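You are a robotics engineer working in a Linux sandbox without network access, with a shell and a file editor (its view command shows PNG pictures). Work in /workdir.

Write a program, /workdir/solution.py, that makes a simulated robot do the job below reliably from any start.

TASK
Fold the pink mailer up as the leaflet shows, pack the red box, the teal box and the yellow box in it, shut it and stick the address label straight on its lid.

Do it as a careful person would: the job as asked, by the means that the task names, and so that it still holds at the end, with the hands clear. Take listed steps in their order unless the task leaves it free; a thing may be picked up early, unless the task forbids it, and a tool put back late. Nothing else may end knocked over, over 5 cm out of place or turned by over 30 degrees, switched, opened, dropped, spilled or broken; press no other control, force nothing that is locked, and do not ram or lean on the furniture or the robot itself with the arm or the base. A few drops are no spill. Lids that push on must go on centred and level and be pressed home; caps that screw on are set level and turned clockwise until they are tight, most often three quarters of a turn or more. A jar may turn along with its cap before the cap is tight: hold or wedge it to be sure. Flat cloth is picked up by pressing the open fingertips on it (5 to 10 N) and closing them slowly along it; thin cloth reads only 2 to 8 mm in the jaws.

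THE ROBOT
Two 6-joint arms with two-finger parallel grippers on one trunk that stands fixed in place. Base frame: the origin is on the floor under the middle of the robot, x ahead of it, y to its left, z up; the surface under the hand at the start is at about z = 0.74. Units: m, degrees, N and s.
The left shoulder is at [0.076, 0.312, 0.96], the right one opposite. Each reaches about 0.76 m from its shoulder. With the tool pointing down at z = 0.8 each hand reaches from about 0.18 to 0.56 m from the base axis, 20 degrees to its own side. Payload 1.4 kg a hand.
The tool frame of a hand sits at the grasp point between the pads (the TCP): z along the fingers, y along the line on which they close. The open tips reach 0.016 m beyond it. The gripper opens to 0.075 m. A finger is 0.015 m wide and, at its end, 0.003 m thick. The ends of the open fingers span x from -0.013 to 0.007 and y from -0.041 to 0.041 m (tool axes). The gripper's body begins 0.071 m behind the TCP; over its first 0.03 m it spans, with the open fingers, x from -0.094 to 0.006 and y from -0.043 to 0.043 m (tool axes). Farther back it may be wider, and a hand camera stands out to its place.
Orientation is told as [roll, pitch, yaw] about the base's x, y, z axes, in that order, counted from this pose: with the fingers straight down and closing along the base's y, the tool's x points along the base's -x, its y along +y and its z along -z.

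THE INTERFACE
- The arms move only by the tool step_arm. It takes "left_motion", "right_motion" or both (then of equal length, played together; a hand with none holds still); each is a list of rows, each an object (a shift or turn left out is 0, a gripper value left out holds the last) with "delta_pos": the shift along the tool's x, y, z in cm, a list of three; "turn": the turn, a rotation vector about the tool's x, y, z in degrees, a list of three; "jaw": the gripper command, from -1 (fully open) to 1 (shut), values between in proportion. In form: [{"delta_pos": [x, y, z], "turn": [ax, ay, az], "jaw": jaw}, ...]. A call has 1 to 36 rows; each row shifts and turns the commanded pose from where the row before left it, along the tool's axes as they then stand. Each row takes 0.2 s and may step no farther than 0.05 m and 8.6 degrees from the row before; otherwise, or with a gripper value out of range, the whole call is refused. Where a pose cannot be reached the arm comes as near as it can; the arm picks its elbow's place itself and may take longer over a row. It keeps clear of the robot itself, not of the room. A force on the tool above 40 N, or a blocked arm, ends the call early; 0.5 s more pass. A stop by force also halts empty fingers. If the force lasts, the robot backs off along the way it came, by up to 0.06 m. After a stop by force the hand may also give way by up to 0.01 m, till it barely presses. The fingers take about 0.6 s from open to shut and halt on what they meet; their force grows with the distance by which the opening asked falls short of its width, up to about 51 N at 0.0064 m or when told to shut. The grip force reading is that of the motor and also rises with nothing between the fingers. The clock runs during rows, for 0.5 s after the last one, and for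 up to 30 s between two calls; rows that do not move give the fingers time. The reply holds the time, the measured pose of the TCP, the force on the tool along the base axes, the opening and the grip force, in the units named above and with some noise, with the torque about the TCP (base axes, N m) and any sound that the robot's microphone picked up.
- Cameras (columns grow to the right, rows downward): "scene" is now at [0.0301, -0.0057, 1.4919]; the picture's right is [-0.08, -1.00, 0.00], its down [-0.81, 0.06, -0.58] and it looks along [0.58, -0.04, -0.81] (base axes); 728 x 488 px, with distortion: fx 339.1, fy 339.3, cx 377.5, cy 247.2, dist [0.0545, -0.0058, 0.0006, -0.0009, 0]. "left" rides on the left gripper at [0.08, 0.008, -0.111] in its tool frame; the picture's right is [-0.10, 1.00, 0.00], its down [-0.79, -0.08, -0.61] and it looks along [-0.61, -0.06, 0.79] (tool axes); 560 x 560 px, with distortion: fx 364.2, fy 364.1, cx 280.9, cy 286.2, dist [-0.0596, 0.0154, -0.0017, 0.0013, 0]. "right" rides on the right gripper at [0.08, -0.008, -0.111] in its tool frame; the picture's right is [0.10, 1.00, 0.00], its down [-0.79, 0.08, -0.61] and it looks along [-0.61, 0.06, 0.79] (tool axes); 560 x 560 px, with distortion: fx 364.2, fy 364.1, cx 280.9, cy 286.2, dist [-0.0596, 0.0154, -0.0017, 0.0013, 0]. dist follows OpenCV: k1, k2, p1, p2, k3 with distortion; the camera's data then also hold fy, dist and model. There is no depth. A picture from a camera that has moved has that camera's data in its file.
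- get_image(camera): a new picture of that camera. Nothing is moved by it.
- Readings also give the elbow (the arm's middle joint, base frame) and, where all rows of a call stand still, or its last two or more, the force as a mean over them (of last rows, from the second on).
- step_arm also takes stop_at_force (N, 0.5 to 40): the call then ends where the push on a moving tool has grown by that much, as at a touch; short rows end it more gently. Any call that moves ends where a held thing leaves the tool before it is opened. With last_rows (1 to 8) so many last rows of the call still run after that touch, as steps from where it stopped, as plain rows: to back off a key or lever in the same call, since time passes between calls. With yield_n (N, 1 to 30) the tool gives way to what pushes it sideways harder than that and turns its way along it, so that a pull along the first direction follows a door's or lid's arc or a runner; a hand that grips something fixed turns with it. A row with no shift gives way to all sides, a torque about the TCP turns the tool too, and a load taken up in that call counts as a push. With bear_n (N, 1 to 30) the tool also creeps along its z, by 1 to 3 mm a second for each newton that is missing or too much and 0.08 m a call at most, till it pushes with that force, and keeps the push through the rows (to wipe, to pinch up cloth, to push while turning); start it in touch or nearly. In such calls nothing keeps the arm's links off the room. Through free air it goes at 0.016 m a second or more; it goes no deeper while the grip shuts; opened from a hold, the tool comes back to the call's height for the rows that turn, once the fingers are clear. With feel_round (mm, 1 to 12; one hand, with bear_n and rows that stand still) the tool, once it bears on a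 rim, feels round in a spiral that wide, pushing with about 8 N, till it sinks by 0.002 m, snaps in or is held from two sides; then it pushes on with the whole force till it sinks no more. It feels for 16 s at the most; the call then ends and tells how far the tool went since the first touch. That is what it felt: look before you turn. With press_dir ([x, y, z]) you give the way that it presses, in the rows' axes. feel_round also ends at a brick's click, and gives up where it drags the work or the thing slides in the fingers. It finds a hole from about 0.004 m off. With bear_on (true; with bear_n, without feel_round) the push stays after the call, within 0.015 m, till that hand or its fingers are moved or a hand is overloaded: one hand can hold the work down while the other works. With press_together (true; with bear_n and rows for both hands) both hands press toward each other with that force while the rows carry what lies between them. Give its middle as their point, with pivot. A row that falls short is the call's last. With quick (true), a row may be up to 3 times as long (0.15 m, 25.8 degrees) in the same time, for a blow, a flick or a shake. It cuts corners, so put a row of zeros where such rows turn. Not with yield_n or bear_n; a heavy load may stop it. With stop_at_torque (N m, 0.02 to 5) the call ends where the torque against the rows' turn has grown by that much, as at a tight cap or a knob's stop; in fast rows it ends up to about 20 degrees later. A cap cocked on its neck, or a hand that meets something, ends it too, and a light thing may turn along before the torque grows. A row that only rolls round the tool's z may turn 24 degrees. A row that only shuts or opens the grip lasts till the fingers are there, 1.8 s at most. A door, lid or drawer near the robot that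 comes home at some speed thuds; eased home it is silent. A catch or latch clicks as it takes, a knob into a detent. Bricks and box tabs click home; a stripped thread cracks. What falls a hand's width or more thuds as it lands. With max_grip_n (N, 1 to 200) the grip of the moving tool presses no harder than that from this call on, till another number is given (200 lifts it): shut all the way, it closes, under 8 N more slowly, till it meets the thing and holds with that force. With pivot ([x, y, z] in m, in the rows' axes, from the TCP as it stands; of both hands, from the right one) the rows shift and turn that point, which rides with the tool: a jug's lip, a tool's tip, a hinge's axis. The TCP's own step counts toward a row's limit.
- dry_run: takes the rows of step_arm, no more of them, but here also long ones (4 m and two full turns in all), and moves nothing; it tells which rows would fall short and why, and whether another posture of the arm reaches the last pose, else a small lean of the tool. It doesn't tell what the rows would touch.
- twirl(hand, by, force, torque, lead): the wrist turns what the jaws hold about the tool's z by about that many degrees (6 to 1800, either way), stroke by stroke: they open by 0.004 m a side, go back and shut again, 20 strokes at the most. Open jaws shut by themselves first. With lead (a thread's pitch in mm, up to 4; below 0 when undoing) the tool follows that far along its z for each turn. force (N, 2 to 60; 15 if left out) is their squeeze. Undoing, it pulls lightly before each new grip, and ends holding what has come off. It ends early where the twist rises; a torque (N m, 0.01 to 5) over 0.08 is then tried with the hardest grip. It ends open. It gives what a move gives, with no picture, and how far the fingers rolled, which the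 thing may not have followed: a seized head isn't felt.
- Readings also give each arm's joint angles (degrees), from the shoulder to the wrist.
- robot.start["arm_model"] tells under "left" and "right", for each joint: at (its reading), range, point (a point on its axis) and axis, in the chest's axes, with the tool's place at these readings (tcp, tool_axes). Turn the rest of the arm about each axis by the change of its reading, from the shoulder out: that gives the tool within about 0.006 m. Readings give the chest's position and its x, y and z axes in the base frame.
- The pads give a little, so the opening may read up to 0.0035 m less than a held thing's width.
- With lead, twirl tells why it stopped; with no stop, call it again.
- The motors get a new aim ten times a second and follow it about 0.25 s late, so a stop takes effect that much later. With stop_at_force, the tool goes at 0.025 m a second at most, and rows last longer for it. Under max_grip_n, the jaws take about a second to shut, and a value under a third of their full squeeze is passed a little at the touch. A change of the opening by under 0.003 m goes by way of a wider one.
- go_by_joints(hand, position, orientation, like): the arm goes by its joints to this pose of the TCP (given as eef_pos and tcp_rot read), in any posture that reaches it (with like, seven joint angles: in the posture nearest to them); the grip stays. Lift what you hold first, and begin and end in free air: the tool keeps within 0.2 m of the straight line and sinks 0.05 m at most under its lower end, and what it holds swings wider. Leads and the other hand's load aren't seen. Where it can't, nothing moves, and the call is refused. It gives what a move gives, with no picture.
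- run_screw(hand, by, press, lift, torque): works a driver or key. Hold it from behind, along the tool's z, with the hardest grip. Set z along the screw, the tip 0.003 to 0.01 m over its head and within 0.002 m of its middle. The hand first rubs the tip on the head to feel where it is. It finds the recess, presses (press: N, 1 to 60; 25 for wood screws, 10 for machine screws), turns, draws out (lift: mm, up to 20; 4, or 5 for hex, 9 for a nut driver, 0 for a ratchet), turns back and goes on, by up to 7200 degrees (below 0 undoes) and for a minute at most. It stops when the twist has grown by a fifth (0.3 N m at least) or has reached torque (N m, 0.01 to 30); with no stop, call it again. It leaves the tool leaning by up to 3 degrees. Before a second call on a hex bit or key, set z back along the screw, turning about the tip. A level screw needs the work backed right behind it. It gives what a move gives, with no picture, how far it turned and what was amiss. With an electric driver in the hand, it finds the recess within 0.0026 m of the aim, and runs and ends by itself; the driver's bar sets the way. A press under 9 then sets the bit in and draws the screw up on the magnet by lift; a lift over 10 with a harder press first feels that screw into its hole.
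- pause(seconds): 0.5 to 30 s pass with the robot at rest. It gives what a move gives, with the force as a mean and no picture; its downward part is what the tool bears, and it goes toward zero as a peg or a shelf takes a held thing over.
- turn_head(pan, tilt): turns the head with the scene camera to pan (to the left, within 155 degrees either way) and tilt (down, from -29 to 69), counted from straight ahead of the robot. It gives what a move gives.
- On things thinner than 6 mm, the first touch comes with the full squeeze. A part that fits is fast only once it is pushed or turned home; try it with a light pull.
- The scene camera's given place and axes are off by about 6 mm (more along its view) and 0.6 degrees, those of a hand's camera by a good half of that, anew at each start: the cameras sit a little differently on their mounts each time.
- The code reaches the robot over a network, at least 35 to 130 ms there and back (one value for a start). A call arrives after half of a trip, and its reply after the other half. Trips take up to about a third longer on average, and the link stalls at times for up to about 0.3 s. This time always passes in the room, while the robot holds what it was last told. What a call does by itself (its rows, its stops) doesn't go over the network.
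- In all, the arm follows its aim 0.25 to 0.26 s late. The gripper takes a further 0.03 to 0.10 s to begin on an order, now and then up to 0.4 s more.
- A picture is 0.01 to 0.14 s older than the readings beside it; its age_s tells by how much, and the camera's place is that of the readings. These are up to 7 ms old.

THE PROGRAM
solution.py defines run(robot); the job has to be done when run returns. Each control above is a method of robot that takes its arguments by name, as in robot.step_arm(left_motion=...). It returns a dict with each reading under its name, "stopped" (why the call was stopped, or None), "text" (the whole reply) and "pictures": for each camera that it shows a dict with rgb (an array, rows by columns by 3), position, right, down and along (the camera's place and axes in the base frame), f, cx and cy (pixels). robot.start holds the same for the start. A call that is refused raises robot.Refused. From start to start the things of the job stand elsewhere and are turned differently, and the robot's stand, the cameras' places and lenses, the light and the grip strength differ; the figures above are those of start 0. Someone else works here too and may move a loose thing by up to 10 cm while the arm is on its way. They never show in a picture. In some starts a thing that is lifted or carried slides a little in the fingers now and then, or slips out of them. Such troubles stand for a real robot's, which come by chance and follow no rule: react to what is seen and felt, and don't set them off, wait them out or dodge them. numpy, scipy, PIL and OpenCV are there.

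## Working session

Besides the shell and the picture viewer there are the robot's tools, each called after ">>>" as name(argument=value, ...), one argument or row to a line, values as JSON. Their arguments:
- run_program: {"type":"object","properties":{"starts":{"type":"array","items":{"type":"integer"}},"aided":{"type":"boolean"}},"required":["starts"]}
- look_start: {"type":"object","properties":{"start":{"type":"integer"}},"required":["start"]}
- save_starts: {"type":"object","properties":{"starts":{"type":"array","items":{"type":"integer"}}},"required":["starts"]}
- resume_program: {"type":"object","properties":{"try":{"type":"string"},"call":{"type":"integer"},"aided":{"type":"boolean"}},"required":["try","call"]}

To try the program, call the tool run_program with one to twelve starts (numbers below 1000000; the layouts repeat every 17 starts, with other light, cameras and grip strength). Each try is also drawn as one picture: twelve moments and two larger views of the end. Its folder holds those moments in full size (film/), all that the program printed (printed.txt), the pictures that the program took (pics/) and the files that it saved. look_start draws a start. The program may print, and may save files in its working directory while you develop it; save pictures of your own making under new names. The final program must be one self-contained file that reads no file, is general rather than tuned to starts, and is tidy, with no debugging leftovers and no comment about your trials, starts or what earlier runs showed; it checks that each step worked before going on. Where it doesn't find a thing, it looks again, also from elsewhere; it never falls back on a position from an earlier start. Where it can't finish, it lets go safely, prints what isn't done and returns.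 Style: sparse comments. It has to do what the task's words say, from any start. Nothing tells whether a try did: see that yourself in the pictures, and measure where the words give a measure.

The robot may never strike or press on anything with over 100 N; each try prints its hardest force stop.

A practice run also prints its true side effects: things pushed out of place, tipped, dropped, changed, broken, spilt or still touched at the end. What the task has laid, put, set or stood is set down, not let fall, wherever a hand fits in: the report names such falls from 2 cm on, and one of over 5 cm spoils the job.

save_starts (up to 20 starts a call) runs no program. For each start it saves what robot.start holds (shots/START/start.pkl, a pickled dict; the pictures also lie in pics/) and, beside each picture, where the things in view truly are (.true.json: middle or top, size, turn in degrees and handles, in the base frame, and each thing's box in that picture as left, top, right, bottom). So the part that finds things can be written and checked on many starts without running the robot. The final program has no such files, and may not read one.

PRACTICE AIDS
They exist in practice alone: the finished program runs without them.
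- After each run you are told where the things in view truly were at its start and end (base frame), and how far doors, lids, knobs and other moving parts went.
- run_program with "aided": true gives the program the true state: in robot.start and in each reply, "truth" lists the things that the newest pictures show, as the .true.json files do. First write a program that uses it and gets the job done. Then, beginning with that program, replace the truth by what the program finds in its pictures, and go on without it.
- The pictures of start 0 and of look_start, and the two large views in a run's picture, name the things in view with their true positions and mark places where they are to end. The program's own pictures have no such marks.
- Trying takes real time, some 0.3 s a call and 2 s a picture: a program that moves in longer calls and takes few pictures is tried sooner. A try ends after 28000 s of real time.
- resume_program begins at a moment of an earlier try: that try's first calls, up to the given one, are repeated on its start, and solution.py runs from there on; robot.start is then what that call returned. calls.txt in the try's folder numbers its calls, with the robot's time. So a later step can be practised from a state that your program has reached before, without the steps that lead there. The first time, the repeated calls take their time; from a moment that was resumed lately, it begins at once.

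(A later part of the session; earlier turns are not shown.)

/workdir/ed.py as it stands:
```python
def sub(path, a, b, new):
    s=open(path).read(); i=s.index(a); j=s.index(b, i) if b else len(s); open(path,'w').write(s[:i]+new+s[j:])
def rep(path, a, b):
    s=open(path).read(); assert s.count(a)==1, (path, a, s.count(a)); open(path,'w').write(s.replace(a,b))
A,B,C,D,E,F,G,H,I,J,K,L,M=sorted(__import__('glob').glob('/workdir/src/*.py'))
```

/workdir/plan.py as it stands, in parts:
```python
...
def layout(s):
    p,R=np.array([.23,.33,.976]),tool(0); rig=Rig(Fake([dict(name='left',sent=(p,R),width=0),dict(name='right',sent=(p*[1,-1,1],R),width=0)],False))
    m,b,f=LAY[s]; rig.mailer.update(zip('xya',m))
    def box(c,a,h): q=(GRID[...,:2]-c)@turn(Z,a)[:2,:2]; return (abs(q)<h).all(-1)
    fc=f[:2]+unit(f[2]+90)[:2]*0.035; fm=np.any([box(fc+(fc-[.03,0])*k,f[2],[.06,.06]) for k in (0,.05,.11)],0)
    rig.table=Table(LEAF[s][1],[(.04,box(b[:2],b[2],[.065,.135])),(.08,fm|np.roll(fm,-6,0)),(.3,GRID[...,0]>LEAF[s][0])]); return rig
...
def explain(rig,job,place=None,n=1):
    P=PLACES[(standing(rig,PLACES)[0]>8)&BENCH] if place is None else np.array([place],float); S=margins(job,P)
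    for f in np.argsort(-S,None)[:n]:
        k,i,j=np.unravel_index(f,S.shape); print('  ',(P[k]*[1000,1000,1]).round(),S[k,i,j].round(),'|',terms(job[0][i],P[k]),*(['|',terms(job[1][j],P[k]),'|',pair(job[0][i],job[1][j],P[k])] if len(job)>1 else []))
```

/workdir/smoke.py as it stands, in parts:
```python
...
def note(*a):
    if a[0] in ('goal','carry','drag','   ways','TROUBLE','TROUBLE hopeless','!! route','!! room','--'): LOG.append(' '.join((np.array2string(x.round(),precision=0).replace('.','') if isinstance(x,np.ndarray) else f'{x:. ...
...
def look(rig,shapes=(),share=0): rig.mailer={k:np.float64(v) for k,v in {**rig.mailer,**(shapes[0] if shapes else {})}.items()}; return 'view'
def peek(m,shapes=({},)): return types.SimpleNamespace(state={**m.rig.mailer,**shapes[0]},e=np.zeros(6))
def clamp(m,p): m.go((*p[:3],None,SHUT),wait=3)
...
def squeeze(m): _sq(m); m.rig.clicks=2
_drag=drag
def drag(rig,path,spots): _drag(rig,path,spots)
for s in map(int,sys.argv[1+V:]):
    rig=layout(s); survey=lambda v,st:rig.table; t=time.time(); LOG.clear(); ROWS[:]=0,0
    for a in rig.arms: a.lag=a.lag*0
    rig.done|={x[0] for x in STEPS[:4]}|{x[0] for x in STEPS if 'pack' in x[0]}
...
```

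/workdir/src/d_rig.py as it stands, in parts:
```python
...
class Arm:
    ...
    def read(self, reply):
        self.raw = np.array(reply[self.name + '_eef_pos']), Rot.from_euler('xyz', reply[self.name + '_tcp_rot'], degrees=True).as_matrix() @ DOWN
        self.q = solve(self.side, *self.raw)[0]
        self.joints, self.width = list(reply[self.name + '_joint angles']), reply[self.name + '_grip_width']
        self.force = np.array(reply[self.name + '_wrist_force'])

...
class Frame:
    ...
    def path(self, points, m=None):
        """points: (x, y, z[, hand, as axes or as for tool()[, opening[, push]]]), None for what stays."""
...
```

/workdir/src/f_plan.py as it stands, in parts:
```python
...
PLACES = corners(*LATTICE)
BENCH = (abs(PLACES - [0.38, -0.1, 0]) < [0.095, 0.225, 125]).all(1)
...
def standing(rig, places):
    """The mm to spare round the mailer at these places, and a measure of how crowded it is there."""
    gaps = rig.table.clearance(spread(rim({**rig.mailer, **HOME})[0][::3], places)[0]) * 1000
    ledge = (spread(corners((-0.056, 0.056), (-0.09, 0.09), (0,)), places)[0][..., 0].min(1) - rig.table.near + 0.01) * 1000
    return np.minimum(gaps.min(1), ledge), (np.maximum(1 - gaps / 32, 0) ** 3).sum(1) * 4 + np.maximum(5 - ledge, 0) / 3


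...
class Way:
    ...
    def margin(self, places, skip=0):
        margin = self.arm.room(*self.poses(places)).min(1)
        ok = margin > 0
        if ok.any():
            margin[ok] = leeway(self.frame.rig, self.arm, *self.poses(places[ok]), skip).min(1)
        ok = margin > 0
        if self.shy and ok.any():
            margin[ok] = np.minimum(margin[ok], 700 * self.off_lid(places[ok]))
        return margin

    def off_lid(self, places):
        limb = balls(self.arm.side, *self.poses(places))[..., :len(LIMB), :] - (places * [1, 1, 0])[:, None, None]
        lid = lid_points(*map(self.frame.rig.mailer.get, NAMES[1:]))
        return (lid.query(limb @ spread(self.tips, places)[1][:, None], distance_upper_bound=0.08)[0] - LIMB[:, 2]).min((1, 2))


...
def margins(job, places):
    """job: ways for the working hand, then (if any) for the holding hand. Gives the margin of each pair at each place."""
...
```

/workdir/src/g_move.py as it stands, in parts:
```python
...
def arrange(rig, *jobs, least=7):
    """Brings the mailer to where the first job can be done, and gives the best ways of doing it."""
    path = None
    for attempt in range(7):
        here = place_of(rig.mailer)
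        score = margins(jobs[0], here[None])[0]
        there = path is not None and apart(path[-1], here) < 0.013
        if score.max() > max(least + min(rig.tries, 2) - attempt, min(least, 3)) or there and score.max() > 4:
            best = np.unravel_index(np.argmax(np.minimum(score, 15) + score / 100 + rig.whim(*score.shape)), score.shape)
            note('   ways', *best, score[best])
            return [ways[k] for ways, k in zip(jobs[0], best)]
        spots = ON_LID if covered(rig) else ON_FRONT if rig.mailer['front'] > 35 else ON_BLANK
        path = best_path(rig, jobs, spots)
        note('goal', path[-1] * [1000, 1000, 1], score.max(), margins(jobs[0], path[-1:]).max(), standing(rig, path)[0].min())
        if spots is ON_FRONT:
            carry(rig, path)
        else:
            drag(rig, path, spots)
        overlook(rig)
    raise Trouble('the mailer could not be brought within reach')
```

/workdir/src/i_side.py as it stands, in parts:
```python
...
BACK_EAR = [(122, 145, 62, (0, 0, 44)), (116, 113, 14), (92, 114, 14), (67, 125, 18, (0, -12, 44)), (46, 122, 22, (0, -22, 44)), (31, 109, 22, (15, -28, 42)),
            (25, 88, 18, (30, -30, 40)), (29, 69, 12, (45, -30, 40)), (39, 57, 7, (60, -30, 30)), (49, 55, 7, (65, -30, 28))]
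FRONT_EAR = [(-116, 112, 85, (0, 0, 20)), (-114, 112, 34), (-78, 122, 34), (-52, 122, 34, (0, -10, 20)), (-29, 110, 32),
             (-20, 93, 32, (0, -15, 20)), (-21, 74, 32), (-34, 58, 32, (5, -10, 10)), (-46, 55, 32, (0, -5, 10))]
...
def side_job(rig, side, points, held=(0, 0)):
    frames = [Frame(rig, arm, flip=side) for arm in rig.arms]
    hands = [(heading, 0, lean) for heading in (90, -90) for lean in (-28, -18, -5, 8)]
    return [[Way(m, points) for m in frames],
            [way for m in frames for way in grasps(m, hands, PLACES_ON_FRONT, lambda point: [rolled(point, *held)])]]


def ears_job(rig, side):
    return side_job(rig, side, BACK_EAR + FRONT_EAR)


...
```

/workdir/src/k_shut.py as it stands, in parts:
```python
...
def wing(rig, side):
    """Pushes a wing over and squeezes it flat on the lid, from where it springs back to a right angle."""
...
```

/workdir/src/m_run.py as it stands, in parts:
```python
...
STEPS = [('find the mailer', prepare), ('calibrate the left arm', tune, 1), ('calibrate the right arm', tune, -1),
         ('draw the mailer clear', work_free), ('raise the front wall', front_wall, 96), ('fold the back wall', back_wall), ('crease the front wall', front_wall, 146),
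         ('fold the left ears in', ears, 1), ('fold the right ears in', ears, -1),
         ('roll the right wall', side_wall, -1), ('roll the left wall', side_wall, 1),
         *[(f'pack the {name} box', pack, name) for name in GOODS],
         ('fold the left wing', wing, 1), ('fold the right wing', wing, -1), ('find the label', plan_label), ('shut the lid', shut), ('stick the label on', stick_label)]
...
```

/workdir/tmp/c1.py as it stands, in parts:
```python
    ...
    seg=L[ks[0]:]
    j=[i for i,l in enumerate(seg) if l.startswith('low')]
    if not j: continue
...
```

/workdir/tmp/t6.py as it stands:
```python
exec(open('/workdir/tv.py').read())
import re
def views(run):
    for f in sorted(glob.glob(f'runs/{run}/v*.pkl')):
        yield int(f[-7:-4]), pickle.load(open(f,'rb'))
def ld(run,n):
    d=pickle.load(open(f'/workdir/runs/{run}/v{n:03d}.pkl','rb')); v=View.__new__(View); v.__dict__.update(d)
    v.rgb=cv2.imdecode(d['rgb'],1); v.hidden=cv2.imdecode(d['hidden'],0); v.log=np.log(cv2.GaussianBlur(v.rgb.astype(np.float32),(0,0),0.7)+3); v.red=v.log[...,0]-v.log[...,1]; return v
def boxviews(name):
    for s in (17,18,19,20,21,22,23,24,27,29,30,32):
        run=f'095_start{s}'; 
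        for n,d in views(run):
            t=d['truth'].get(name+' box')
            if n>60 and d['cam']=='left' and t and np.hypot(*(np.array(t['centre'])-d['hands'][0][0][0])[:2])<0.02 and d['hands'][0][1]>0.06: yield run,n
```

```bash
cd /workdir && sed -n 360,390p runs/098_start28/log.txt | cut -c1-190; echo; sed -n 457,476p runs/098_start44/log.txt | cut -c1-190
```

```text
-- pack the red box 
goal [395 -80 -20] -2.01 14.4 85.6
carry right 1 (-58, -45, 32, (90, 0, 0)) 25
   peek 99 r [1.4 -0.3 -0.5] e [-0.1 0 1.2 0 -0.3 0] 125 0.77 | M409,-87,-22
clamp    r c [-57 -44 31] d [0 2 1] w 1.3 F [-1 -1 1] | M408,-83,-22/1 BW88
led      r c [-56 -46 33] d [-2 1 0] w 1.2 F [0 0 -2] | M406,-84,-23/1 BW88
led      r c [-70 -49 33] d [1 2 0] w 1.2 F [1 1 0] | M395,-82,-21/1 BW88
led      r c [-73 -50 33] d [0 1 0] w 1.2 F [1 2 0] | M391,-83,-21/1 BW88
led      r c [-72 -49 33] d [-1 0 0] w 1.2 F [-1 -1 0] | M390,-82,-21/1 BW88
   look 100 s [-3.2 -0.1 -0.3] B85 F1 LID-3 424 0.94 | M391,-82,-21 
   ways 5 0 15.08
box red [362 278.4 -84.7] 10 15.08 40 (-90, 0, 0, 30)
down     l c [-150 321 15] d [3 -3 1] w 73.4 F [0 1 1] | M391,-82,-21 
grip     l c [-150 321 15] d [2 -3 0] w 39.1 F [0 0 2] | M391,-82,-21 
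lifted   l c [-150 321 73] d [5 -2 2] w 39.1 F [-1 1 -1] | M391,-82,-21 
   look 103 s [0.1 0 0] B85 F1 LID-3 430 0.94 | M391,-82,-21 
   ways 0 0 15.08
   miss left [10.8 5.2 0] [-1.6 1.8 -0.5]
   peek 104 l [2.1 2.9 -4.1] e [-0.1 -0.1 -2.2 0.1 0 0] 15 0.28 | M391,-82,-21
   look 105 s [-0.1 -0.6 -0.3] B85 F0 LID-2 366 0.95 | M391,-82,-21 
   >> ['the left forearm leant on something, up to 6 N']
in       l c [-23 -4 39] d [32 -2 25] w 39.1 F [2 -1 1] | M391,-82,-21 BW88 LID-12
   >> ['the left forearm leant on something, up to 6 N']
laid     l c [-23 -4 13] d [24 -1 19] w 39.1 F [-1 0 4] | M391,-82,-21/4 BW84
ease     l c [-23 -4 13] d [24 -1 19] w 39.8 F [0 0 4] | M391,-82,-21/4 BW84
open     l c [-23 -4 13] d [22 -1 17] w 44.8 F [1 1 1] | M389,-81,-21/8 BW84
   miss left [11.9 0.1 6.8] [1.7 -1.8 -0.8]
out      l c [-23 -4 100] d [11 4 7] w 44.8 F [2 -1 -1] | M389,-81,-21 BW84 LID-10 TF43
   look 106 s [-1.9 1.4 0.4] B81 F0 LID-5 380 0.85 | M389,-81,-21 
   packed 761
== pack the red box: call 491 t 779.6 view 106 M389,-81,-21  t[30 -41 12]179/0 y[29 26 11]177/0 r[-4 7 23]176/53 a[158 -280 75]23/0

-- pack the red box 
   ways 5 0 17.88
box red [404.7 245 36.7] 10 17.88 40 (-90, 0, 0, 30)
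down     l c [-132 263 16] d [-1 -1 -2] w 73.1 F [1 0 1] | M419,-47,-23 BW88 LID-6
grip     l c [-132 263 16] d [-1 -1 -2] w 39.1 F [0 0 2] | M419,-47,-23 BW88 LID-6
lifted   l c [-132 263 74] d [0 0 -1] w 39.1 F [1 0 -2] | M419,-47,-23 BW88 LID-6
   look 121 s [0 -0.1 0] B90 F8 LID-9 513 0.94 | M419,-47,-23 
   ways 0 0 17.91
   peek 122 l [3.3 -4.1 0.1] e [-0.1 0.2 0 0 0 0] 28 0.39 | M419,-47,-23
   look 123 s [-0.1 -0.2 -0.1] B89 F10 LID-8 428 0.96 | M419,-47,-23 
   >> ['the left forearm leant on something, up to 6 N']
in       l c [-23 -4 38] d [30 -7 27] w 39.1 F [0 0 1] | M419,-47,-23 BW88 LID-10
   >> ['the left forearm leant on something, up to 9 N']
laid     l c [-23 -4 12] d [28 -6 17] w 39.1 F [-1 0 4] | M419,-47,-23 BW84
ease     l c [-23 -4 12] d [27 -6 16] w 39.8 F [0 1 4] | M418,-47,-23 BW84
open     l c [-23 -4 12] d [18 -4 12] w 44.8 F [-4 -1 1] | M419,-47,-23/7 BW84
out      l c [-23 -4 100] d [2 1 -2] w 44.8 F [-1 0 -1] | M419,-47,-23 BW84 LID-15
   look 124 s [-0.2 -0.1 -0.5] B91 F12 LID-6 431 0.84 | M419,-47,-23 
   packed 466
== pack the red box: call 576 t 982.0 view 124 M419,-47,-23 RLW-6 t[28 -43 12]3/0 y[19 32 11]3/0 r[-14 -1 22]-177/40 a[136 -211 75]41/0
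```

```bash
cd /workdir && sed -i "s/l.startswith('low')/l.startswith('in ')/" tmp/c1.py && python3 tmp/c1.py; grep -c "leant" runs/09[58]*/log.txt | grep -v ":0"
```

```text
095_start18 [423. -76. -11.] (-90, 0, 0, 30) [84, -23, 1] [1 5] 31 [ 58.  18. 196.] [119.  20. 162.] l c [-23 -4 38] d [-2 -2 1] w 39.3 F
095_start19 [384.  12.  -8.] (-90, 0, 0, 30) [89, -20, 1] [1 5] 5 [ 60.  20. 194.] [101.  22. 179.] l c [-23 -4 38] d [-3 0 -3] w 39 F [
095_start21 [402. -58. -20.] (-90, 0, 0, 30) [86, -17, 0] [1 5] 5 [ 63.  27. 190.] [104.  27. 174.] l c [-23 -4 38] d [0 -1 0] w 38.7 F 
095_start22 [ 441. -121.   -0.] (-90, 0, 0, 30) [86, -20, -2] [1 5] 31 [ 48.   8. 203.] [110.   9. 171.] l c [-23 -4 38] d [3 -4 4] w 39.1 F 
095_start30 [ 441. -125.   -1.] (-90, 0, 0, 30) [86, -12, 1] [1 5] 10 [ 48.   8. 203.] [ 95.   9. 187.] l c [-23 -4 38] d [-2 -3 1] w 39 F [
098_start25 [ 422. -122.   -1.] (-90, 0, 0, 30) [87, -12, 2] [1 5] 9 [ 47.   7. 204.] [ 92.   7. 188.] l c [-23 -4 38] d [-2 1 -2] w 38.9 F
098_start28 [392. -80. -20.] (-90, 0, 0, 30) [88, -7, 3] [1 5] -22 [ 62.  24. 191.] [ 78.  26. 186.] l c [-23 -4 39] d [32 -2 25] w 39.1 
098_start31 [ 424. -101.  -10.] (-90, 0, 0, 30) [86, -18, 2] [1 5] 13 [ 56.  16. 197.] [105.  14. 179.] l c [-23 -4 38] d [1 1 0] w 39.1 F [
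098_start33 [ 408. -119.  -10.] (-90, 0, 0, 30) [86, -20, 2] [1 5] 23 [ 54.  13. 199.] [111.  14. 176.] l c [-23 -4 38] d [2 -1 3] w 38.8 F 
098_start36 [390.  13.  -9.] (-90, 0, 0, 30) [88, -13, 1] [1 5] -7 [ 60.  22. 193.] [ 91.  22. 183.] l c [-23 -4 38] d [1 0 -1] w 39 F [1
098_start37 [ 374. -161.  -10.] (-90, 0, 0, 30) [88, -19, 2] [1 5] 18 [ 49.   9. 202.] [104.   9. 184.] l c [-23 -4 38] d [-2 1 -3] w 38.9 F
098_start41 [ 376. -120.    0.] (-90, 0, 0, 30) [87, -20, -1] [1 5] 31 [ 43.   4. 206.] [107.   6. 178.] l c [-23 -4 38] d [-3 1 -1] w 38.9 F
098_start44 [429. -43. -23.] (-90, 0, 0, 30) [88, -6, 2] [1 5] -29 [ 65.  33. 185.] [ 75.  33. 181.] l c [-23 -4 38] d [30 -7 27] w 39.1 
098_start46 [ 373. -161.   -7.] (-90, 0, 0, 30) [86, -21, 1] [1 5] 32 [ 47.   7. 204.] [112.   6. 176.] l c [-23 -4 38] d [-2 1 1] w 39 F [-
098_start47 [ 408. -143.   -0.] (-90, 0, 0, 30) [87, -20, 2] [1 5] 30 [ 44.   5. 205.] [109.   5. 182.] l c [-23 -4 38] d [0 1 -2] w 39 F [1
runs/095_start19/log.txt:3
runs/095_start20/log.txt:1
runs/095_start27/log.txt:3
runs/098_start28/log.txt:3
runs/098_start37/log.txt:1
runs/098_start41/log.txt:1
runs/098_start44/log.txt:3
```

```bash
cd /workdir && python3 - <<'E'
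from ed import *
rep(F,"700 * self.off_lid(places[ok]))","700 * self.off_lid(places[ok]) + 8)")
E
(timeout 500 python3 smoke.py 0 1 2 3 4 5 6 7 8 > tmp/s1.txt 2>&1 &) ; timeout 500 python3 smoke.py 9 10 11 12 13 14 15 16 > tmp/s2.txt 2>&1; sleep 20; cat tmp/s1.txt tmp/s2.txt | cut -c1-400
```

```text
0 ['fold the left wing'] calls 273 sim 493 cpu 21 carry 5 drag 2 ['!! route right 24 1 [ 1 16] 4 4 66 11 21', 'TROUBLE hopeless given up']
1 ['fold the left wing'] calls 278 sim 500 cpu 35 carry 5 drag 2 ['!! route right 26 1 [ 0 17] 6 6 66 11 15', 'TROUBLE hopeless given up']
2 ['fold the left wing'] calls 285 sim 510 cpu 36 carry 6 drag 2 ['!! room left -5 gone', '!! route right 26 1 [ 1 16] 9 9 66 11 15', 'TROUBLE hopeless given up']
3 ['fold the left ears in'] calls 319 sim 573 cpu 98 carry 23 drag 6 ['TROUBLE the mailer could not be brought within reach', 'TROUBLE the mailer could not be brought within reach', 'TROUBLE the mailer could not be brought within reach', 'TROUBLE hopeless given up']
4 ['fold the left wing'] calls 287 sim 515 cpu 40 carry 6 drag 2 ['!! room left -1 None', '!! room right -2 None', 'TROUBLE hopeless given up']
5 ['fold the left wing'] calls 291 sim 523 cpu 37 carry 7 drag 1 ['!! route right 25 1 [ 0 17] -2 -2 66 11 27', 'TROUBLE hopeless given up']
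6 ['fold the left wing'] calls 285 sim 508 cpu 43 carry 6 drag 2 ['!! route right 24 1 [ 1 16] 5 5 66 11 20', 'TROUBLE hopeless given up']
7 ['fold the left wing'] calls 294 sim 527 cpu 50 carry 7 drag 2 ['!! route right 25 1 [ 1 16] 9 9 66 11 15', 'TROUBLE hopeless given up']
9 ['fold the left wing'] calls 277 sim 499 cpu 37 carry 5 drag 2 ['!! room right 0 None', '!! route right 21 0 [ 1 16] 10 10 66 11 15', 'TROUBLE hopeless given up']
10 ['fold the left wing'] calls 291 sim 512 cpu 33 carry 8 drag 0 ['!! route right 27 1 [ 1 16] 3 3 66 11 18', '!! room right 0 None', 'TROUBLE hopeless given up']
11 ['fold the left wing'] calls 271 sim 480 cpu 30 carry 5 drag 1 ['!! room right -2 None', 'TROUBLE hopeless given up']
12 ['fold the left ears in'] calls 307 sim 540 cpu 93 carry 23 drag 4 ['TROUBLE the mailer could not be brought within reach', 'TROUBLE the mailer could not be brought within reach', 'TROUBLE the mailer could not be brought within reach', 'TROUBLE hopeless given up']
13 ['fold the left wing'] calls 288 sim 522 cpu 37 carry 6 drag 2 ['!! route right 24 1 [ 1 16] 8 8 66 11 17', 'TROUBLE hopeless given up']
14 ['fold the left wing'] calls 281 sim 504 cpu 39 carry 5 drag 2 ['!! route right 26 1 [ 0 17] 6 6 66 11 15', 'TROUBLE hopeless given up']
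15 ['fold the left wing'] calls 288 sim 516 cpu 41 carry 6 drag 2 ['TROUBLE hopeless given up']
16 ['fold the left wing'] calls 307 sim 551 cpu 50 carry 8 drag 1 ['!! route right 25 1 [ 1 16] -1 -1 66 11 26', 'TROUBLE hopeless given up']
```

```bash
cd /workdir && python3 - <<'E'
s=open('smoke.py').read()
if '_wing' not in s:
    s=s.replace("_drag=drag\n","_drag=drag\n_wing=wing\ndef wing(rig,side): _wing(rig,side); return True\nSTEPS=[(n,wing if a is _wing else a,*r) for n,a,*r in STEPS]\n")
    s=s.replace("def peek(","Fit=lambda v,st,*a:types.SimpleNamespace(share=0.9 if st['flap']>80 else 0.3)\ndef peek(")
    open('smoke.py','w').write(s)
E
cat > tmp/c2.py <<'E'
exec(open('/workdir/plan.py').read())
for s in (3,12,0):
    rig=layout(s); rig.mailer.update(front=76,back=84,lid=-8,flap=2)
    for side in (1,-1):
        for name,mk in (('ears',ears_job),('wall',wall_job)):
            out=[]
            for shy in (1,0):
                job=mk(rig,side)
                for ws in job:
                    for w in ws: w.shy=w.shy and shy
                P=PLACES[(standing(rig,PLACES)[0]>8)&BENCH]; S=margins(job,P).max((1,2)); out.append(f'{S.max():.1f} n{(S>5).sum()} {(P[S.argmax()]*[1000,1000,1]).round()}')
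            print(s,side,name,out)
    explain(rig,ears_job(rig,1),n=2)
E
python3 tmp/c2.py
```

```text
3 1 ears ['0.9 n0 [ 365. -240.    0.]', '0.9 n0 [ 365. -240.    0.]']
3 1 wall ['16.0 n11 [ 380. -220.  -10.]', '16.0 n11 [ 380. -220.  -10.]']
3 -1 ears ['9.1 n5 [ 470. -180.  -20.]', '9.1 n5 [ 470. -180.  -20.]']
3 -1 wall ['9.9 n21 [ 350. -240.   10.]', '9.9 n21 [ 350. -240.   10.]']
   [ 365. -240.    0.] 1.0 | l+1 (0, 0, 44) j5@9:3 st@18:3 cl8@13:9 tr@11:-2 | r+1 (-90, 0, -5) j2@1:37 st@0:247 cl13@0:46 tr@1:46 | cross 126 gap9,1:-1
   [ 365. -240.    0.] 1.0 | l+1 (0, 0, 44) j5@9:3 st@18:3 cl8@13:9 tr@11:-2 | r+1 (-90, 0, -18) j2@1:41 st@0:239 cl13@0:46 tr@0:42 | cross 145 gap18,1:11
12 1 ears ['2.0 n0 [ 380. -180.    0.]', '2.0 n0 [ 380. -180.    0.]']
12 1 wall ['19.3 n40 [ 425. -180.  -10.]', '19.3 n40 [ 425. -180.  -10.]']
12 -1 ears ['14.5 n10 [ 470. -120.  -30.]', '14.5 n10 [ 470. -120.  -30.]']
12 -1 wall ['20.0 n80 [ 395. -160.   20.]', '20.0 n80 [ 395. -160.   20.]']
   [ 380. -180.    0.] 2.0 | l+1 (0, 0, 44) j5@9:8 st@1:22 cl5@0:4 tr@11:-1 | r+1 (-90, 0, -28) j2@1:41 st@0:243 cl10@1:20 tr@0:50 | cross 158 gap18,1:21
   [ 380. -180.    0.] 2.0 | l+1 (0, 0, 44) j5@9:8 st@1:22 cl5@0:4 tr@11:-1 | r+1 (-90, 0, -18) j5@1:36 st@0:245 cl10@1:29 tr@0:52 | cross 145 gap9,1:14
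0 1 ears ['13.0 n17 [410. -80.   0.]', '13.0 n17 [410. -80.   0.]']
0 1 wall ['21.8 n174 [425. -20.  10.]', '21.8 n174 [425. -20.  10.]']
0 -1 ears ['16.1 n17 [455. -20. -10.]', '16.1 n17 [455. -20. -10.]']
0 -1 wall ['20.1 n194 [440. -60. -20.]', '20.1 n194 [440. -60. -20.]']
   [410. -80.   0.] 13.0 | l+1 (0, 0, 44) j5@9:19 st@0:14 cl8@11:15 tr@11:10 | r+1 (-90, 0, -28) j5@0:19 st@0:232 cl4@1:41 tr@0:71 | cross 158 gap9,1:25
   [410. -80.   0.] 13.0 | l+1 (0, 0, 44) j5@9:19 st@0:14 cl8@11:15 tr@11:10 | r+1 (-90, 0, -18) j5@0:14 st@0:220 cl4@1:55 tr@0:73 | cross 145 gap9,1:14
```

```bash
cd /workdir && grep -n "BACK_EAR = " -A3 old/src_098b/i_side.py; python3 - <<'E'
from ed import *
rep(I,"FRONT_EAR = [(-116, 112, 85, (0, 0, 20)), (-114, 112, 34), (-78, 122, 34), ","FRONT_EAR = [(-116, 112, 85, (0, 9, 20)), (-114, 112, 35), (-78, 122, 34, (0, 3, 20)), ")
E
cat > tmp/c2.py <<'E'
exec(open('/workdir/plan.py').read())
for s in (3,12,13,6,7):
    rig=layout(s); rig.mailer.update(front=76,back=84,lid=-8,flap=2); print(s)
    explain(rig,ears_job(rig,1),n=1)
    job=ears_job(rig,1)
    for name,pts in (('back',BACK_EAR),('front',FRONT_EAR)):
        explain(rig,side_job(rig,1,pts),n=1)
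E
python3 tmp/c2.py
```

```text
27:BACK_EAR = [(108, 148, 70, (0, 0, 44)), (95, 122, 14), (67, 125, 18, (0, -12, 44)), (46, 122, 22, (0, -22, 44)), (31, 109, 22, (15, -28, 42)),
28-            (25, 88, 18, (30, -30, 40)), (29, 69, 12, (45, -30, 40)), (39, 57, 7, (60, -30, 30)), (49, 55, 7, (65, -30, 28))]
29-FRONT_EAR = [(-116, 112, 85, (0, 0, 20)), (-114, 112, 34), (-78, 122, 34), (-52, 122, 34, (0, -10, 20)), (-29, 110, 32),
30-             (-20, 93, 32, (0, -15, 20)), (-21, 74, 32), (-34, 58, 32, (5, -10, 10)), (-46, 55, 32, (0, -5, 10))]
3
   [ 365. -240.    0.] 3.0 | l+1 (0, 0, 44) j5@9:3 st@18:3 cl8@13:9 tr@13:0 | r+1 (-90, 0, -5) j2@1:37 st@0:247 cl13@0:46 tr@1:46 | cross 126 gap9,1:-1
   [ 305. -240.  -10.] 4.0 | l+1 (0, 0, 44) j5@9:9 st@1:4 cl8@6:21 tr@6:5 | r+1 (90, 0, -28) j2@1:19 st@0:311 cl12@1:9 tr@1:4 | cross 157 gap9,1:10
   [ 365. -220.  -10.] 12.0 | l+1 (0, 9, 20) j3@8:30 st@8:12 cl8@1:22 tr@3:20 | r+1 (-90, 0, -18) j2@1:31 st@0:276 cl13@0:29 tr@0:25 | cross 139 gap8,0:15
12
   [ 335. -160.  -10.] 4.0 | l+1 (0, 0, 44) j5@9:16 st@0:11 cl5@0:4 tr@13:1 | r+1 (90, 0, -28) j2@1:23 st@0:299 cl12@1:29 tr@1:25 | cross 114 gap18,1:5
   [ 320. -160.  -10.] 8.0 | l+1 (0, 0, 44) j5@9:15 st@0:25 cl12@4:8 tr@6:16 | r+1 (90, 0, -28) j2@1:19 st@0:310 cl12@1:20 tr@1:15 | cross 157 gap9,1:10
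   [ 380. -180.  -10.] 28.0 | l+1 (0, 9, 20) j3@8:37 st@8:34 cl8@1:29 tr@1:28 | r+1 (-90, 0, -28) j5@1:30 st@0:280 cl10@1:28 tr@0:32 | cross 152 gap8,1:27
13
   [ 395. -160.    0.] 11.0 | l+1 (0, 0, 44) j5@9:11 st@1:14 cl12@5:15 tr@13:19 | r+1 (-90, 0, -28) j5@1:37 st@0:235 cl5@1:40 tr@0:61 | cross 158 gap18,1:23
   [ 320. -160.  -10.] 15.0 | l+1 (0, 0, 44) j5@9:15 st@0:25 cl8@4:15 tr@6:16 | r+1 (90, 0, -28) j2@1:19 st@0:310 cl12@1:20 tr@1:15 | cross 157 gap9,1:10
   [ 380. -180.  -10.] 29.0 | l+1 (0, 9, 20) j3@8:37 st@8:34 cl8@1:29 tr@1:28 | r+1 (-90, 0, -28) j5@1:30 st@0:280 cl13@0:37 tr@0:32 | cross 152 gap8,1:27
6
   [ 380. -180.    0.] 8.0 | l+1 (0, 0, 44) j5@9:8 st@1:22 cl12@0:18 tr@13:9 | r+1 (-90, 0, -18) j5@1:36 st@0:245 cl5@1:50 tr@0:52 | cross 145 gap9,1:14
   [365. 120.  10.] 17.0 | l+1 (0, 0, 44) j2@6:23 st@0:83 cl16@9:17 tr@5:16 | r+1 (90, 0, -28) j3@0:54 st@0:128 cl12@0:48 tr@1:50 | cross 164 gap9,1:10
   [ 380. -180.  -10.] 29.0 | l+1 (0, 9, 20) j3@8:37 st@8:34 cl8@1:29 tr@1:28 | r+1 (-90, 0, -28) j5@1:30 st@0:280 cl13@0:37 tr@0:32 | cross 152 gap8,1:27
7
   [ 380. -200.    0.] 7.0 | l+1 (0, 0, 44) j5@9:7 st@1:14 cl12@3:18 tr@13:9 | r+1 (-90, 0, -18) j5@1:40 st@0:240 cl6@1:47 tr@0:52 | cross 145 gap18,1:13
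   [ 320. -180.  -10.] 14.0 | l+1 (0, 0, 44) j5@9:14 st@0:19 cl12@5:15 tr@6:16 | r+1 (90, 0, -28) j2@1:19 st@0:310 cl12@1:20 tr@1:15 | cross 157 gap9,1:10
   [ 380. -180.  -10.] 26.0 | l+1 (0, 9, 20) j3@8:37 st@8:34 cl12@2:26 tr@1:28 | r+1 (-90, 0, -28) j5@1:30 st@0:280 cl13@0:37 tr@0:32 | cross 152 gap8,1:27
```

```bash
cd /workdir && python3 - <<'E'
from ed import *
rep(I,"(-52, 122, 34, (0, -10, 20)), (-29, 110, 32),","(-52, 122, 34, (0, -3, 20)), (-29, 110, 32, (0, -10, 20)),")
rep(G,"""    path = None
    for attempt in range(7):""","""    path = hoped = None
    for attempt in range(7):""")
rep(G,"or there and score.max() > 4:","or there and score.max() > np.clip(hoped - 2.5, 0.5, 4):")
rep(G,"""        note('goal', path[-1] * [1000, 1000, 1], score.max(), margins(jobs[0], path[-1:]).max(), standing(rig, path)[0].min())
""","""        hoped = margins(jobs[0], path[-1:]).max()
        note('goal', path[-1] * [1000, 1000, 1], score.max(), hoped, standing(rig, path)[0].min())
""")
E
python3 tmp/c2.py | head -8; (timeout 200 python3 smoke.py v 3 0 > tmp/s1.txt 2>&1 &) ; timeout 200 python3 smoke.py 12 9 > tmp/s2.txt 2>&1; sleep 15; cat tmp/s1.txt tmp/s2.txt | cut -c1-300
```

```text
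3
   [ 365. -240.    0.] 3.0 | l+1 (0, 0, 44) j5@9:3 st@18:3 cl8@12:16 tr@11:9 | r+1 (-90, 0, -5) j2@1:37 st@0:247 cl13@0:46 tr@1:46 | cross 126 gap9,1:-1
   [ 305. -240.  -10.] 4.0 | l+1 (0, 0, 44) j5@9:9 st@1:4 cl8@6:21 tr@6:5 | r+1 (90, 0, -28) j2@1:19 st@0:311 cl12@1:9 tr@1:4 | cross 157 gap9,1:10
   [ 365. -220.  -10.] 12.0 | l+1 (0, 9, 20) j3@8:30 st@8:12 cl8@1:22 tr@1:21 | r+1 (-90, 0, -18) j2@1:31 st@0:276 cl13@0:29 tr@0:25 | cross 139 gap8,0:15
12
   [ 335. -160.  -10.] 4.0 | l+1 (0, 0, 44) j5@9:16 st@0:11 cl5@0:4 tr@17:4 | r+1 (90, 0, -28) j2@1:23 st@0:299 cl12@1:29 tr@1:25 | cross 114 gap18,1:5
   [ 320. -160.  -10.] 8.0 | l+1 (0, 0, 44) j5@9:15 st@0:25 cl12@4:8 tr@6:16 | r+1 (90, 0, -28) j2@1:19 st@0:310 cl12@1:20 tr@1:15 | cross 157 gap9,1:10
   [ 380. -180.  -10.] 28.0 | l+1 (0, 9, 20) j3@8:37 st@8:34 cl8@1:29 tr@1:28 | r+1 (-90, 0, -28) j5@1:30 st@0:280 cl10@1:28 tr@0:32 | cross 152 gap8,1:27
3 [] calls 419 sim 729 cpu 52 carry 8 drag 6 
  raise front wall | [ 425 -200 240] -52 14 8 | drag 11 | [ 425 -200 240] -46 14 24 | drag 12 | [ 425 -200 240] -99 14 22 | drag 18 | [ 425 -200 240] -69 14 21 | drag 25 | [ 425 -200 240] -29 14 32 | drag 25 | ways 13 30 5 | ways 3 0 35 | [ 425 -200 240] 5 14 32 | drag 25 | ways 13 30 11 | 
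  fold back wall | [433 -91 284] -5 11 17 | carry 25 | ways 2 8 11 | ways 2 0 34 | ways 2 8 11 | 
  crease front wall | [ 425 -180 286] -2 7 17 | carry 25 | ways 12 24 7 | 
  fold left ears in | [ 380 -220 360] -99 6 6 | carry 25 | ways 0 12 6 | 
  fold right ears in | [ 455 -171 336] -20 8 4 | carry 25 | ways 1 0 8 | !! route right 25 1 [ 1 16] 4 4 66 11 20 | 
  roll right wall | [ 380 -240 360] 3 10 17 | carry 25 | ways 1 0 10 | 
  roll left wall | [ 417 -191 336] -0 9 22 | carry 25 | ways 0 7 9 | 
  fold left wing | [ 320 -120 350] -99 18 28 | carry 25 | ways 0 8 18 | 
  fold right wing | ways 1 0 8 | 
  find label | 
  shut lid | [335 -80 440] -112 15 22 | carry 25 | !! route left 21 2 [ 1 18] 127 11 12 68 14 | !! room left 0 None | ways 0 0 15 | ways 1 0 12 | 
  stick label on | ways 0 0 15
0 [] calls 372 sim 630 cpu 20 carry 6 drag 2 
  raise front wall | ways 9 22 17 | [455 -60 -40] -17 14 24 | drag 25 | [455 -60 -40] 6 14 24 | drag 25 | ways 3 0 11 | ways 1 22 12 | 
  fold back wall | [425 60 -70] -99 17 24 | carry 25 | ways 2 8 17 | ways 2 0 25 | ways 2 8 17 | 
  crease front wall | [425 -60 10] -5 11 24 | carry 25 | ways 14 14 11 | 
  fold left ears in | ways 0 12 11 | 
  fold right ears in | [410 -49  0] -60 8 44 | carry 25 | ways 1 0 8 | !! route right 24 1 [ 1 16] 4 4 66 11 21 | 
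  roll right wall | ways 1 0 11 | 
  roll left wall | [410 -40 -20] -1 17 32 | carry 25 | ways 0 7 17 | 
  fold left wing | [350 -20  0] -99 19 24 | carry 25 | ways 0 7 19 | 
  fold right wing | ways 1 0 20 | 
  find label | 
  shut lid | [395  0 80] -54 22 9 | carry 25 | ways 0 0 22 | ways 1 0 19 | 
  stick label on | ways 0 0 22
12 [] calls 405 sim 689 cpu 45 carry 8 drag 4 ['!! room right -3 None', '!! room left 0 None']
9 [] calls 376 sim 636 cpu 34 carry 6 drag 2 ['!! room right 0 None', '!! route right 21 0 [ 1 16] 10 10 66 11 15', '!! room left 1 None']
```

```bash
cd /workdir && ./mk && mkdir -p old/src_099 && cp src/* old/src_099/
```

```text
undefined STATE in restore
unused ['ConvexHull', 'Counter', 'LABEL', 'pack', 'sys']
twice {'Rig'}
15:01:30
```

>>> run_program(
  starts=[51,54,57,58,60,61,62,63,64,65,66,67],
  aided=true,
)

```text
start 51: the program ran to its end; ended at 890 s after 604 calls; force stops 0; side effects: none; picture: runs/099_start51/film.png
truly, at the start (base frame, m): pink mailer middle [0.481, -0.059, 0.741], turned -115.0 degrees; red box middle [0.594, 0.277, 0.759], turned -89.0 degrees; pink mailer inside top [0.485, -0.061, 0.742], turned -115.0 degrees; teal box middle [0.509, 0.276, 0.76], turned -89.0 degrees; yellow box middle [0.424, 0.275, 0.759], turned -89.0 degrees; address label middle [0.445, -0.393, 0.815], turned -78.0 degrees; label feeder middle [0.487, -0.383, 0.777], turned -78.0 degrees; pink mailer right inner wall middle [0.401, -0.229, 0.741], turned to 0.0 degrees (shut 90.0, open 0.0); pink mailer right wall top middle [0.415, -0.2, 0.741], turned to 0.0 degrees (shut 90.0, open 0.0); pink mailer right outer wall middle [0.429, -0.169, 0.741], turned to -0.0 degrees (shut 90.0, open 0.0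); pink mailer right front ear middle [0.356, -0.125, 0.741], turned to -0.0 degrees (shut 90.0, open 0.0); purple gift board middle [0.509, 0.276, 0.745], turned -89.0 degrees; pink mailer right back ear middle [0.51, -0.198, 0.741], turned to 0.0 degrees (shut 90.0, open 0.0); pink mailer right lid wing middle [0.593, -0.229, 0.741], turned to 0.0 degrees (shut 90.0, open 0.0); yellow polishing cloth middle [0.64, 0.477, 0.757], its own corners [[0.542, 0.499, 0.741], [0.582, 0.48, 0.742], [0.717, 0.432, 0.741], [0.703, 0.562, 0.741]], 27% lying open; teal display cloth middle [0.655, -0.585, 0.766], its own corners [[0.653, -0.573, 0.741], [0.733, -0.616, 0.741], [0.669, -0.608, 0.793], [0.549, -0.526, 0.741]], 19% lying open
truly, at the end (base frame, m): address label middle [0.416, -0.016, 0.802], turned -11.0 degrees; purple gift board middle [0.509, 0.276, 0.745], turned -89.0 degrees; pink mailer left wall top middle [0.305, 0.009, 0.803], turned to 87.9 degrees (shut 90.0, open 0.0); label feeder middle [0.487, -0.384, 0.777], turned -78.0 degrees; pink mailer left outer wall middle [0.303, 0.009, 0.772], turned to 89.6 degrees (shut 90.0, open 0.0); pink mailer left lid wing middle [0.311, 0.007, 0.778], turned to 90.4 degrees (shut 90.0, open 0.0); pink mailer back wall middle [0.403, 0.044, 0.772], turned to 91.2 degrees (shut 90.0, open 0.0); pink mailer lid middle [0.392, -0.01, 0.801], turned to 90.9 degrees (shut 90.0, open 0.0)
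truly, parts that move: pink mailer right inner wall turns from 90 (shut) to 0 (open) degrees: 0 at the start, 0 to 100.9 on the way, 89.7 at the end; pink mailer right wall top turns from 90 (shut) to 0 (open) degrees: 0 at the start, -0.2 to 103.4 on the way, 89.7 at the end; pink mailer right outer wall turns from 90 (shut) to 0 (open) degrees: -0 at the start, -0.1 to 90.4 on the way, 89.6 at the end; pink mailer right front ear turns from 90 (shut) to 0 (open) degrees: -0 at the start, -31.4 to 172 on the way, 89.5 at the end; pink mailer right back ear turns from 90 (shut) to 0 (open) degrees: 0 at the start, -78.2 to 172 on the way, 89.5 at the end; pink mailer right lid wing turns from 90 (shut) to 0 (open) degrees: 0 at the start, -1.9 to 172 on the way, 90.4 at the end; pink mailer left front ear turns from 90 (shut) to 0 (open) degrees: -0 at the start, -31.4 to 172 on the way, 89.5 at the end; pink mailer front wall turns from 90 (shut) to 0 (open) degrees: 0 at the start, 0 to 151.6 on the way, 86.6 at the end
LEFT [] BW91 LID91 t[28 -41 12]-3/0? y[32 26 11]-1/0? r[-23 3 11]0/0? a[-1 -25 62]1/2

start 54: the program ran to its end; ended at 1092 s after 721 calls; force stops 0; side effects: none; picture: runs/099_start54/film.png
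truly, at the start (base frame, m): pink mailer middle [0.494, -0.256, 0.741], turned 24.0 degrees; red box middle [0.354, 0.074, 0.759], turned 111.0 degrees; pink mailer inside top [0.493, -0.252, 0.742], turned 24.0 degrees; teal box middle [0.433, 0.105, 0.76], turned 111.0 degrees; yellow box middle [0.512, 0.136, 0.759], turned 111.0 degrees; address label middle [0.422, -0.557, 0.815], turned -69.0 degrees; pink mailer tuck flap middle [0.391, -0.022, 0.741], turned to -0.0 degrees (shut 90.0, open 0.0); purple gift board middle [0.433, 0.105, 0.745], turned 111.0 degrees; pink mailer left back ear middle [0.356, -0.224, 0.741], turned to 0.0 degrees (shut 90.0, open 0.0); pink mailer left lid wing middle [0.327, -0.139, 0.741], turned to 0.0 degrees (shut 90.0, open 0.0); pink mailer lid middle [0.425, -0.098, 0.741], turned to 0.0 degrees (shut 90.0, open 0.0); pink mailer left wall top middle [0.352, -0.319, 0.741], turned to 0.0 degrees (shut 90.0, open 0.0); pink mailer left outer wall middle [0.383, -0.305, 0.741], turned to -0.0 degrees (shut 90.0, open 0.0); pink mailer left inner wall middle [0.322, -0.332, 0.741], turned to 0.0 degrees (shut 90.0, open 0.0); pink mailer back wall middle [0.459, -0.176, 0.741], turned to -0.0 degrees (shut 90.0, open 0.0); pink mailer left front ear middle [0.425, -0.38, 0.741], turned to -0.0 degrees (shut 90.0, open 0.0)
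truly, at the end (base frame, m): address label middle [0.375, -0.076, 0.802], turned -15.0 degrees; label feeder middle [0.462, -0.542, 0.777], turned -69.0 degrees; purple gift board middle [0.434, 0.11, 0.745], turned 110.0 degrees; yellow polishing cloth middle [0.59, 0.327, 0.757], its own corners [[0.492, 0.349, 0.741], [0.532, 0.33, 0.742], [0.667, 0.282, 0.741], [0.653, 0.412, 0.741]], 27% lying open; pink mailer left wall top middle [0.26, -0.048, 0.803], turned to 88.2 degrees (shut 90.0, open 0.0); pink mailer back wall middle [0.36, -0.017, 0.772], turned to 91.2 degrees (shut 90.0, open 0.0); pink mailer front wall middle [0.332, -0.125, 0.772], turned to 89.0 degrees (shut 90.0, open 0.0); pink mailer tuck flap middle [0.332, -0.123, 0.771], turned to 88.7 degrees (shut 90.0, open 0.0); pink mailer left outer wall middle [0.258, -0.048, 0.772], turned to 89.6 degrees (shut 90.0, open 0.0); pink mailer left lid wing middle [0.266, -0.051, 0.778], turned to 90.4 degrees (shut 90.0, open 0.0)
truly, parts that move: pink mailer tuck flap turns from 90 (shut) to 0 (open) degrees: -0 at the start, -9.9 to 119.4 on the way, 88.7 at the end; pink mailer left back ear turns from 90 (shut) to 0 (open) degrees: 0 at the start, -81.9 to 172 on the way, 89.5 at the end; pink mailer left lid wing turns from 90 (shut) to 0 (open) degrees: 0 at the start, -5.3 to 172.1 on the way, 90.4 at the end; pink mailer lid turns from 90 (shut) to 0 (open) degrees: 0 at the start, -49.2 to 90.9 on the way, 90.9 at the end; pink mailer left wall top turns from 90 (shut) to 0 (open) degrees: 0 at the start, 0 to 102.9 on the way, 88.2 at the end; pink mailer left outer wall turns from 90 (shut) to 0 (open) degrees: -0 at the start, -1.8 to 90.5 on the way, 89.6 at the end; pink mailer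 left inner wall turns from 90 (shut) to 0 (open) degrees: 0 at the start, -0.1 to 108.6 on the way, 91.1 at the end; pink mailer back wall turns from 90 (shut) to 0 (open) degrees: -0 at the start, -0.1 to 168.4 on the way, 91.2 at the end
LEFT [] BW91 TF89 t[28 -41 12]-178/0? y[32 30 11]179/0? r[-22 4 11]179/0? a[2 -29 62]-1/2

start 57: the program ran to its end; ended at 937 s after 607 calls; force stops 0; side effects: none; picture: runs/099_start57/film.png
truly, at the start (base frame, m): pink mailer middle [0.328, -0.182, 0.741], turned -99.0 degrees; red box middle [0.485, 0.149, 0.759], turned 88.0 degrees; pink mailer inside top [0.332, -0.182, 0.742], turned -99.0 degrees; teal box middle [0.57, 0.146, 0.76], turned 88.0 degrees; yellow box middle [0.655, 0.144, 0.759], turned 88.0 degrees; address label middle [0.383, -0.497, 0.815], turned -77.0 degrees; pink mailer right outer wall middle [0.309, -0.302, 0.741], turned to -0.0 degrees (shut 90.0, open 0.0); pink mailer right back ear middle [0.395, -0.307, 0.741], turned to 0.0 degrees (shut 90.0, open 0.0); pink mailer right wall top middle [0.304, -0.335, 0.741], turned to 0.0 degrees (shut 90.0, open 0.0); pink mailer back wall middle [0.414, -0.195, 0.741], turned to -0.0 degrees (shut 90.0, open 0.0); pink mailer right inner wall middle [0.299, -0.368, 0.741], turned to 0.0 degrees (shut 90.0, open 0.0); pink mailer right front ear middle [0.226, -0.28, 0.741], turned to -0.0 degrees (shut 90.0, open 0.0); pink mailer front wall middle [0.242, -0.168, 0.741], turned to 0.0 degrees (shut 90.0, open 0.0); pink mailer right lid wing middle [0.483, -0.313, 0.741], turned to 0.0 degrees (shut 90.0, open 0.0); pink mailer lid middle [0.499, -0.209, 0.741], turned to -0.0 degrees (shut 90.0, open 0.0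); pink mailer left back ear middle [0.43, -0.083, 0.741], turned to 0.0 degrees (shut 90.0, open 0.0)
truly, at the end (base frame, m): address label middle [0.36, -0.046, 0.802], turned -8.0 degrees; label feeder middle [0.426, -0.488, 0.777], turned -77.0 degrees; yellow polishing cloth middle [0.54, 0.377, 0.757], its own corners [[0.442, 0.399, 0.741], [0.482, 0.38, 0.742], [0.617, 0.332, 0.741], [0.603, 0.462, 0.741]], 27% lying open; pink mailer back wall middle [0.344, 0.011, 0.772], turned to 90.9 degrees (shut 90.0, open 0.0); pink mailer left wall top middle [0.247, -0.03, 0.803], turned to 88.5 degrees (shut 90.0, open 0.0); pink mailer left lid wing middle [0.254, -0.031, 0.778], turned to 91.4 degrees (shut 90.0, open 0.0); pink mailer left outer wall middle [0.245, -0.03, 0.772], turned to 89.6 degrees (shut 90.0, open 0.0); pink mailer lid middle [0.335, -0.044, 0.801], turned to 91.2 degrees (shut 90.0, open 0.0); pink mailer front wall middle [0.326, -0.1, 0.772], turned to 88.3 degrees (shut 90.0, open 0.0); pink mailer tuck flap middle [0.327, -0.098, 0.771], turned to 88.4 degrees (shut 90.0, open 0.0)
truly, parts that move: pink mailer right outer wall turns from 90 (shut) to 0 (open) degrees: -0 at the start, -0 to 90.4 on the way, 89.6 at the end; pink mailer right back ear turns from 90 (shut) to 0 (open) degrees: 0 at the start, -38.7 to 171.8 on the way, 89.5 at the end; pink mailer right wall top turns from 90 (shut) to 0 (open) degrees: 0 at the start, -0.1 to 103.6 on the way, 87.8 at the end; pink mailer back wall turns from 90 (shut) to 0 (open) degrees: -0 at the start, -0.2 to 163 on the way, 90.9 at the end; pink mailer right inner wall turns from 90 (shut) to 0 (open) degrees: 0 at the start, -0.1 to 109.5 on the way, 91.5 at the end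; pink mailer right front ear turns from 90 (shut) to 0 (open) degrees: -0 at the start, -19 to 172 on the way, 89.5 at the end; pink mailer front wall turns from 90 (shut) to 0 (open) degrees: 0 at the start, 0 to 146.8 on the way, 88.3 at the end; pink mailer right lid wing turns from 90 (shut) to 0 (open) degrees: 0 at the start, 0 to 172.1 on the way, 89.9 at the end
LEFT [] BW91 LID91 TF88 t[29 -41 12]-178/0? y[31 30 11]179/0? r[-21 8 11]177/0? a[2 -25 62]1/2

start 58: the program ran to its end; ended at 1044 s after 647 calls; force stops 0; side effects: none; picture: runs/099_start58/film.png
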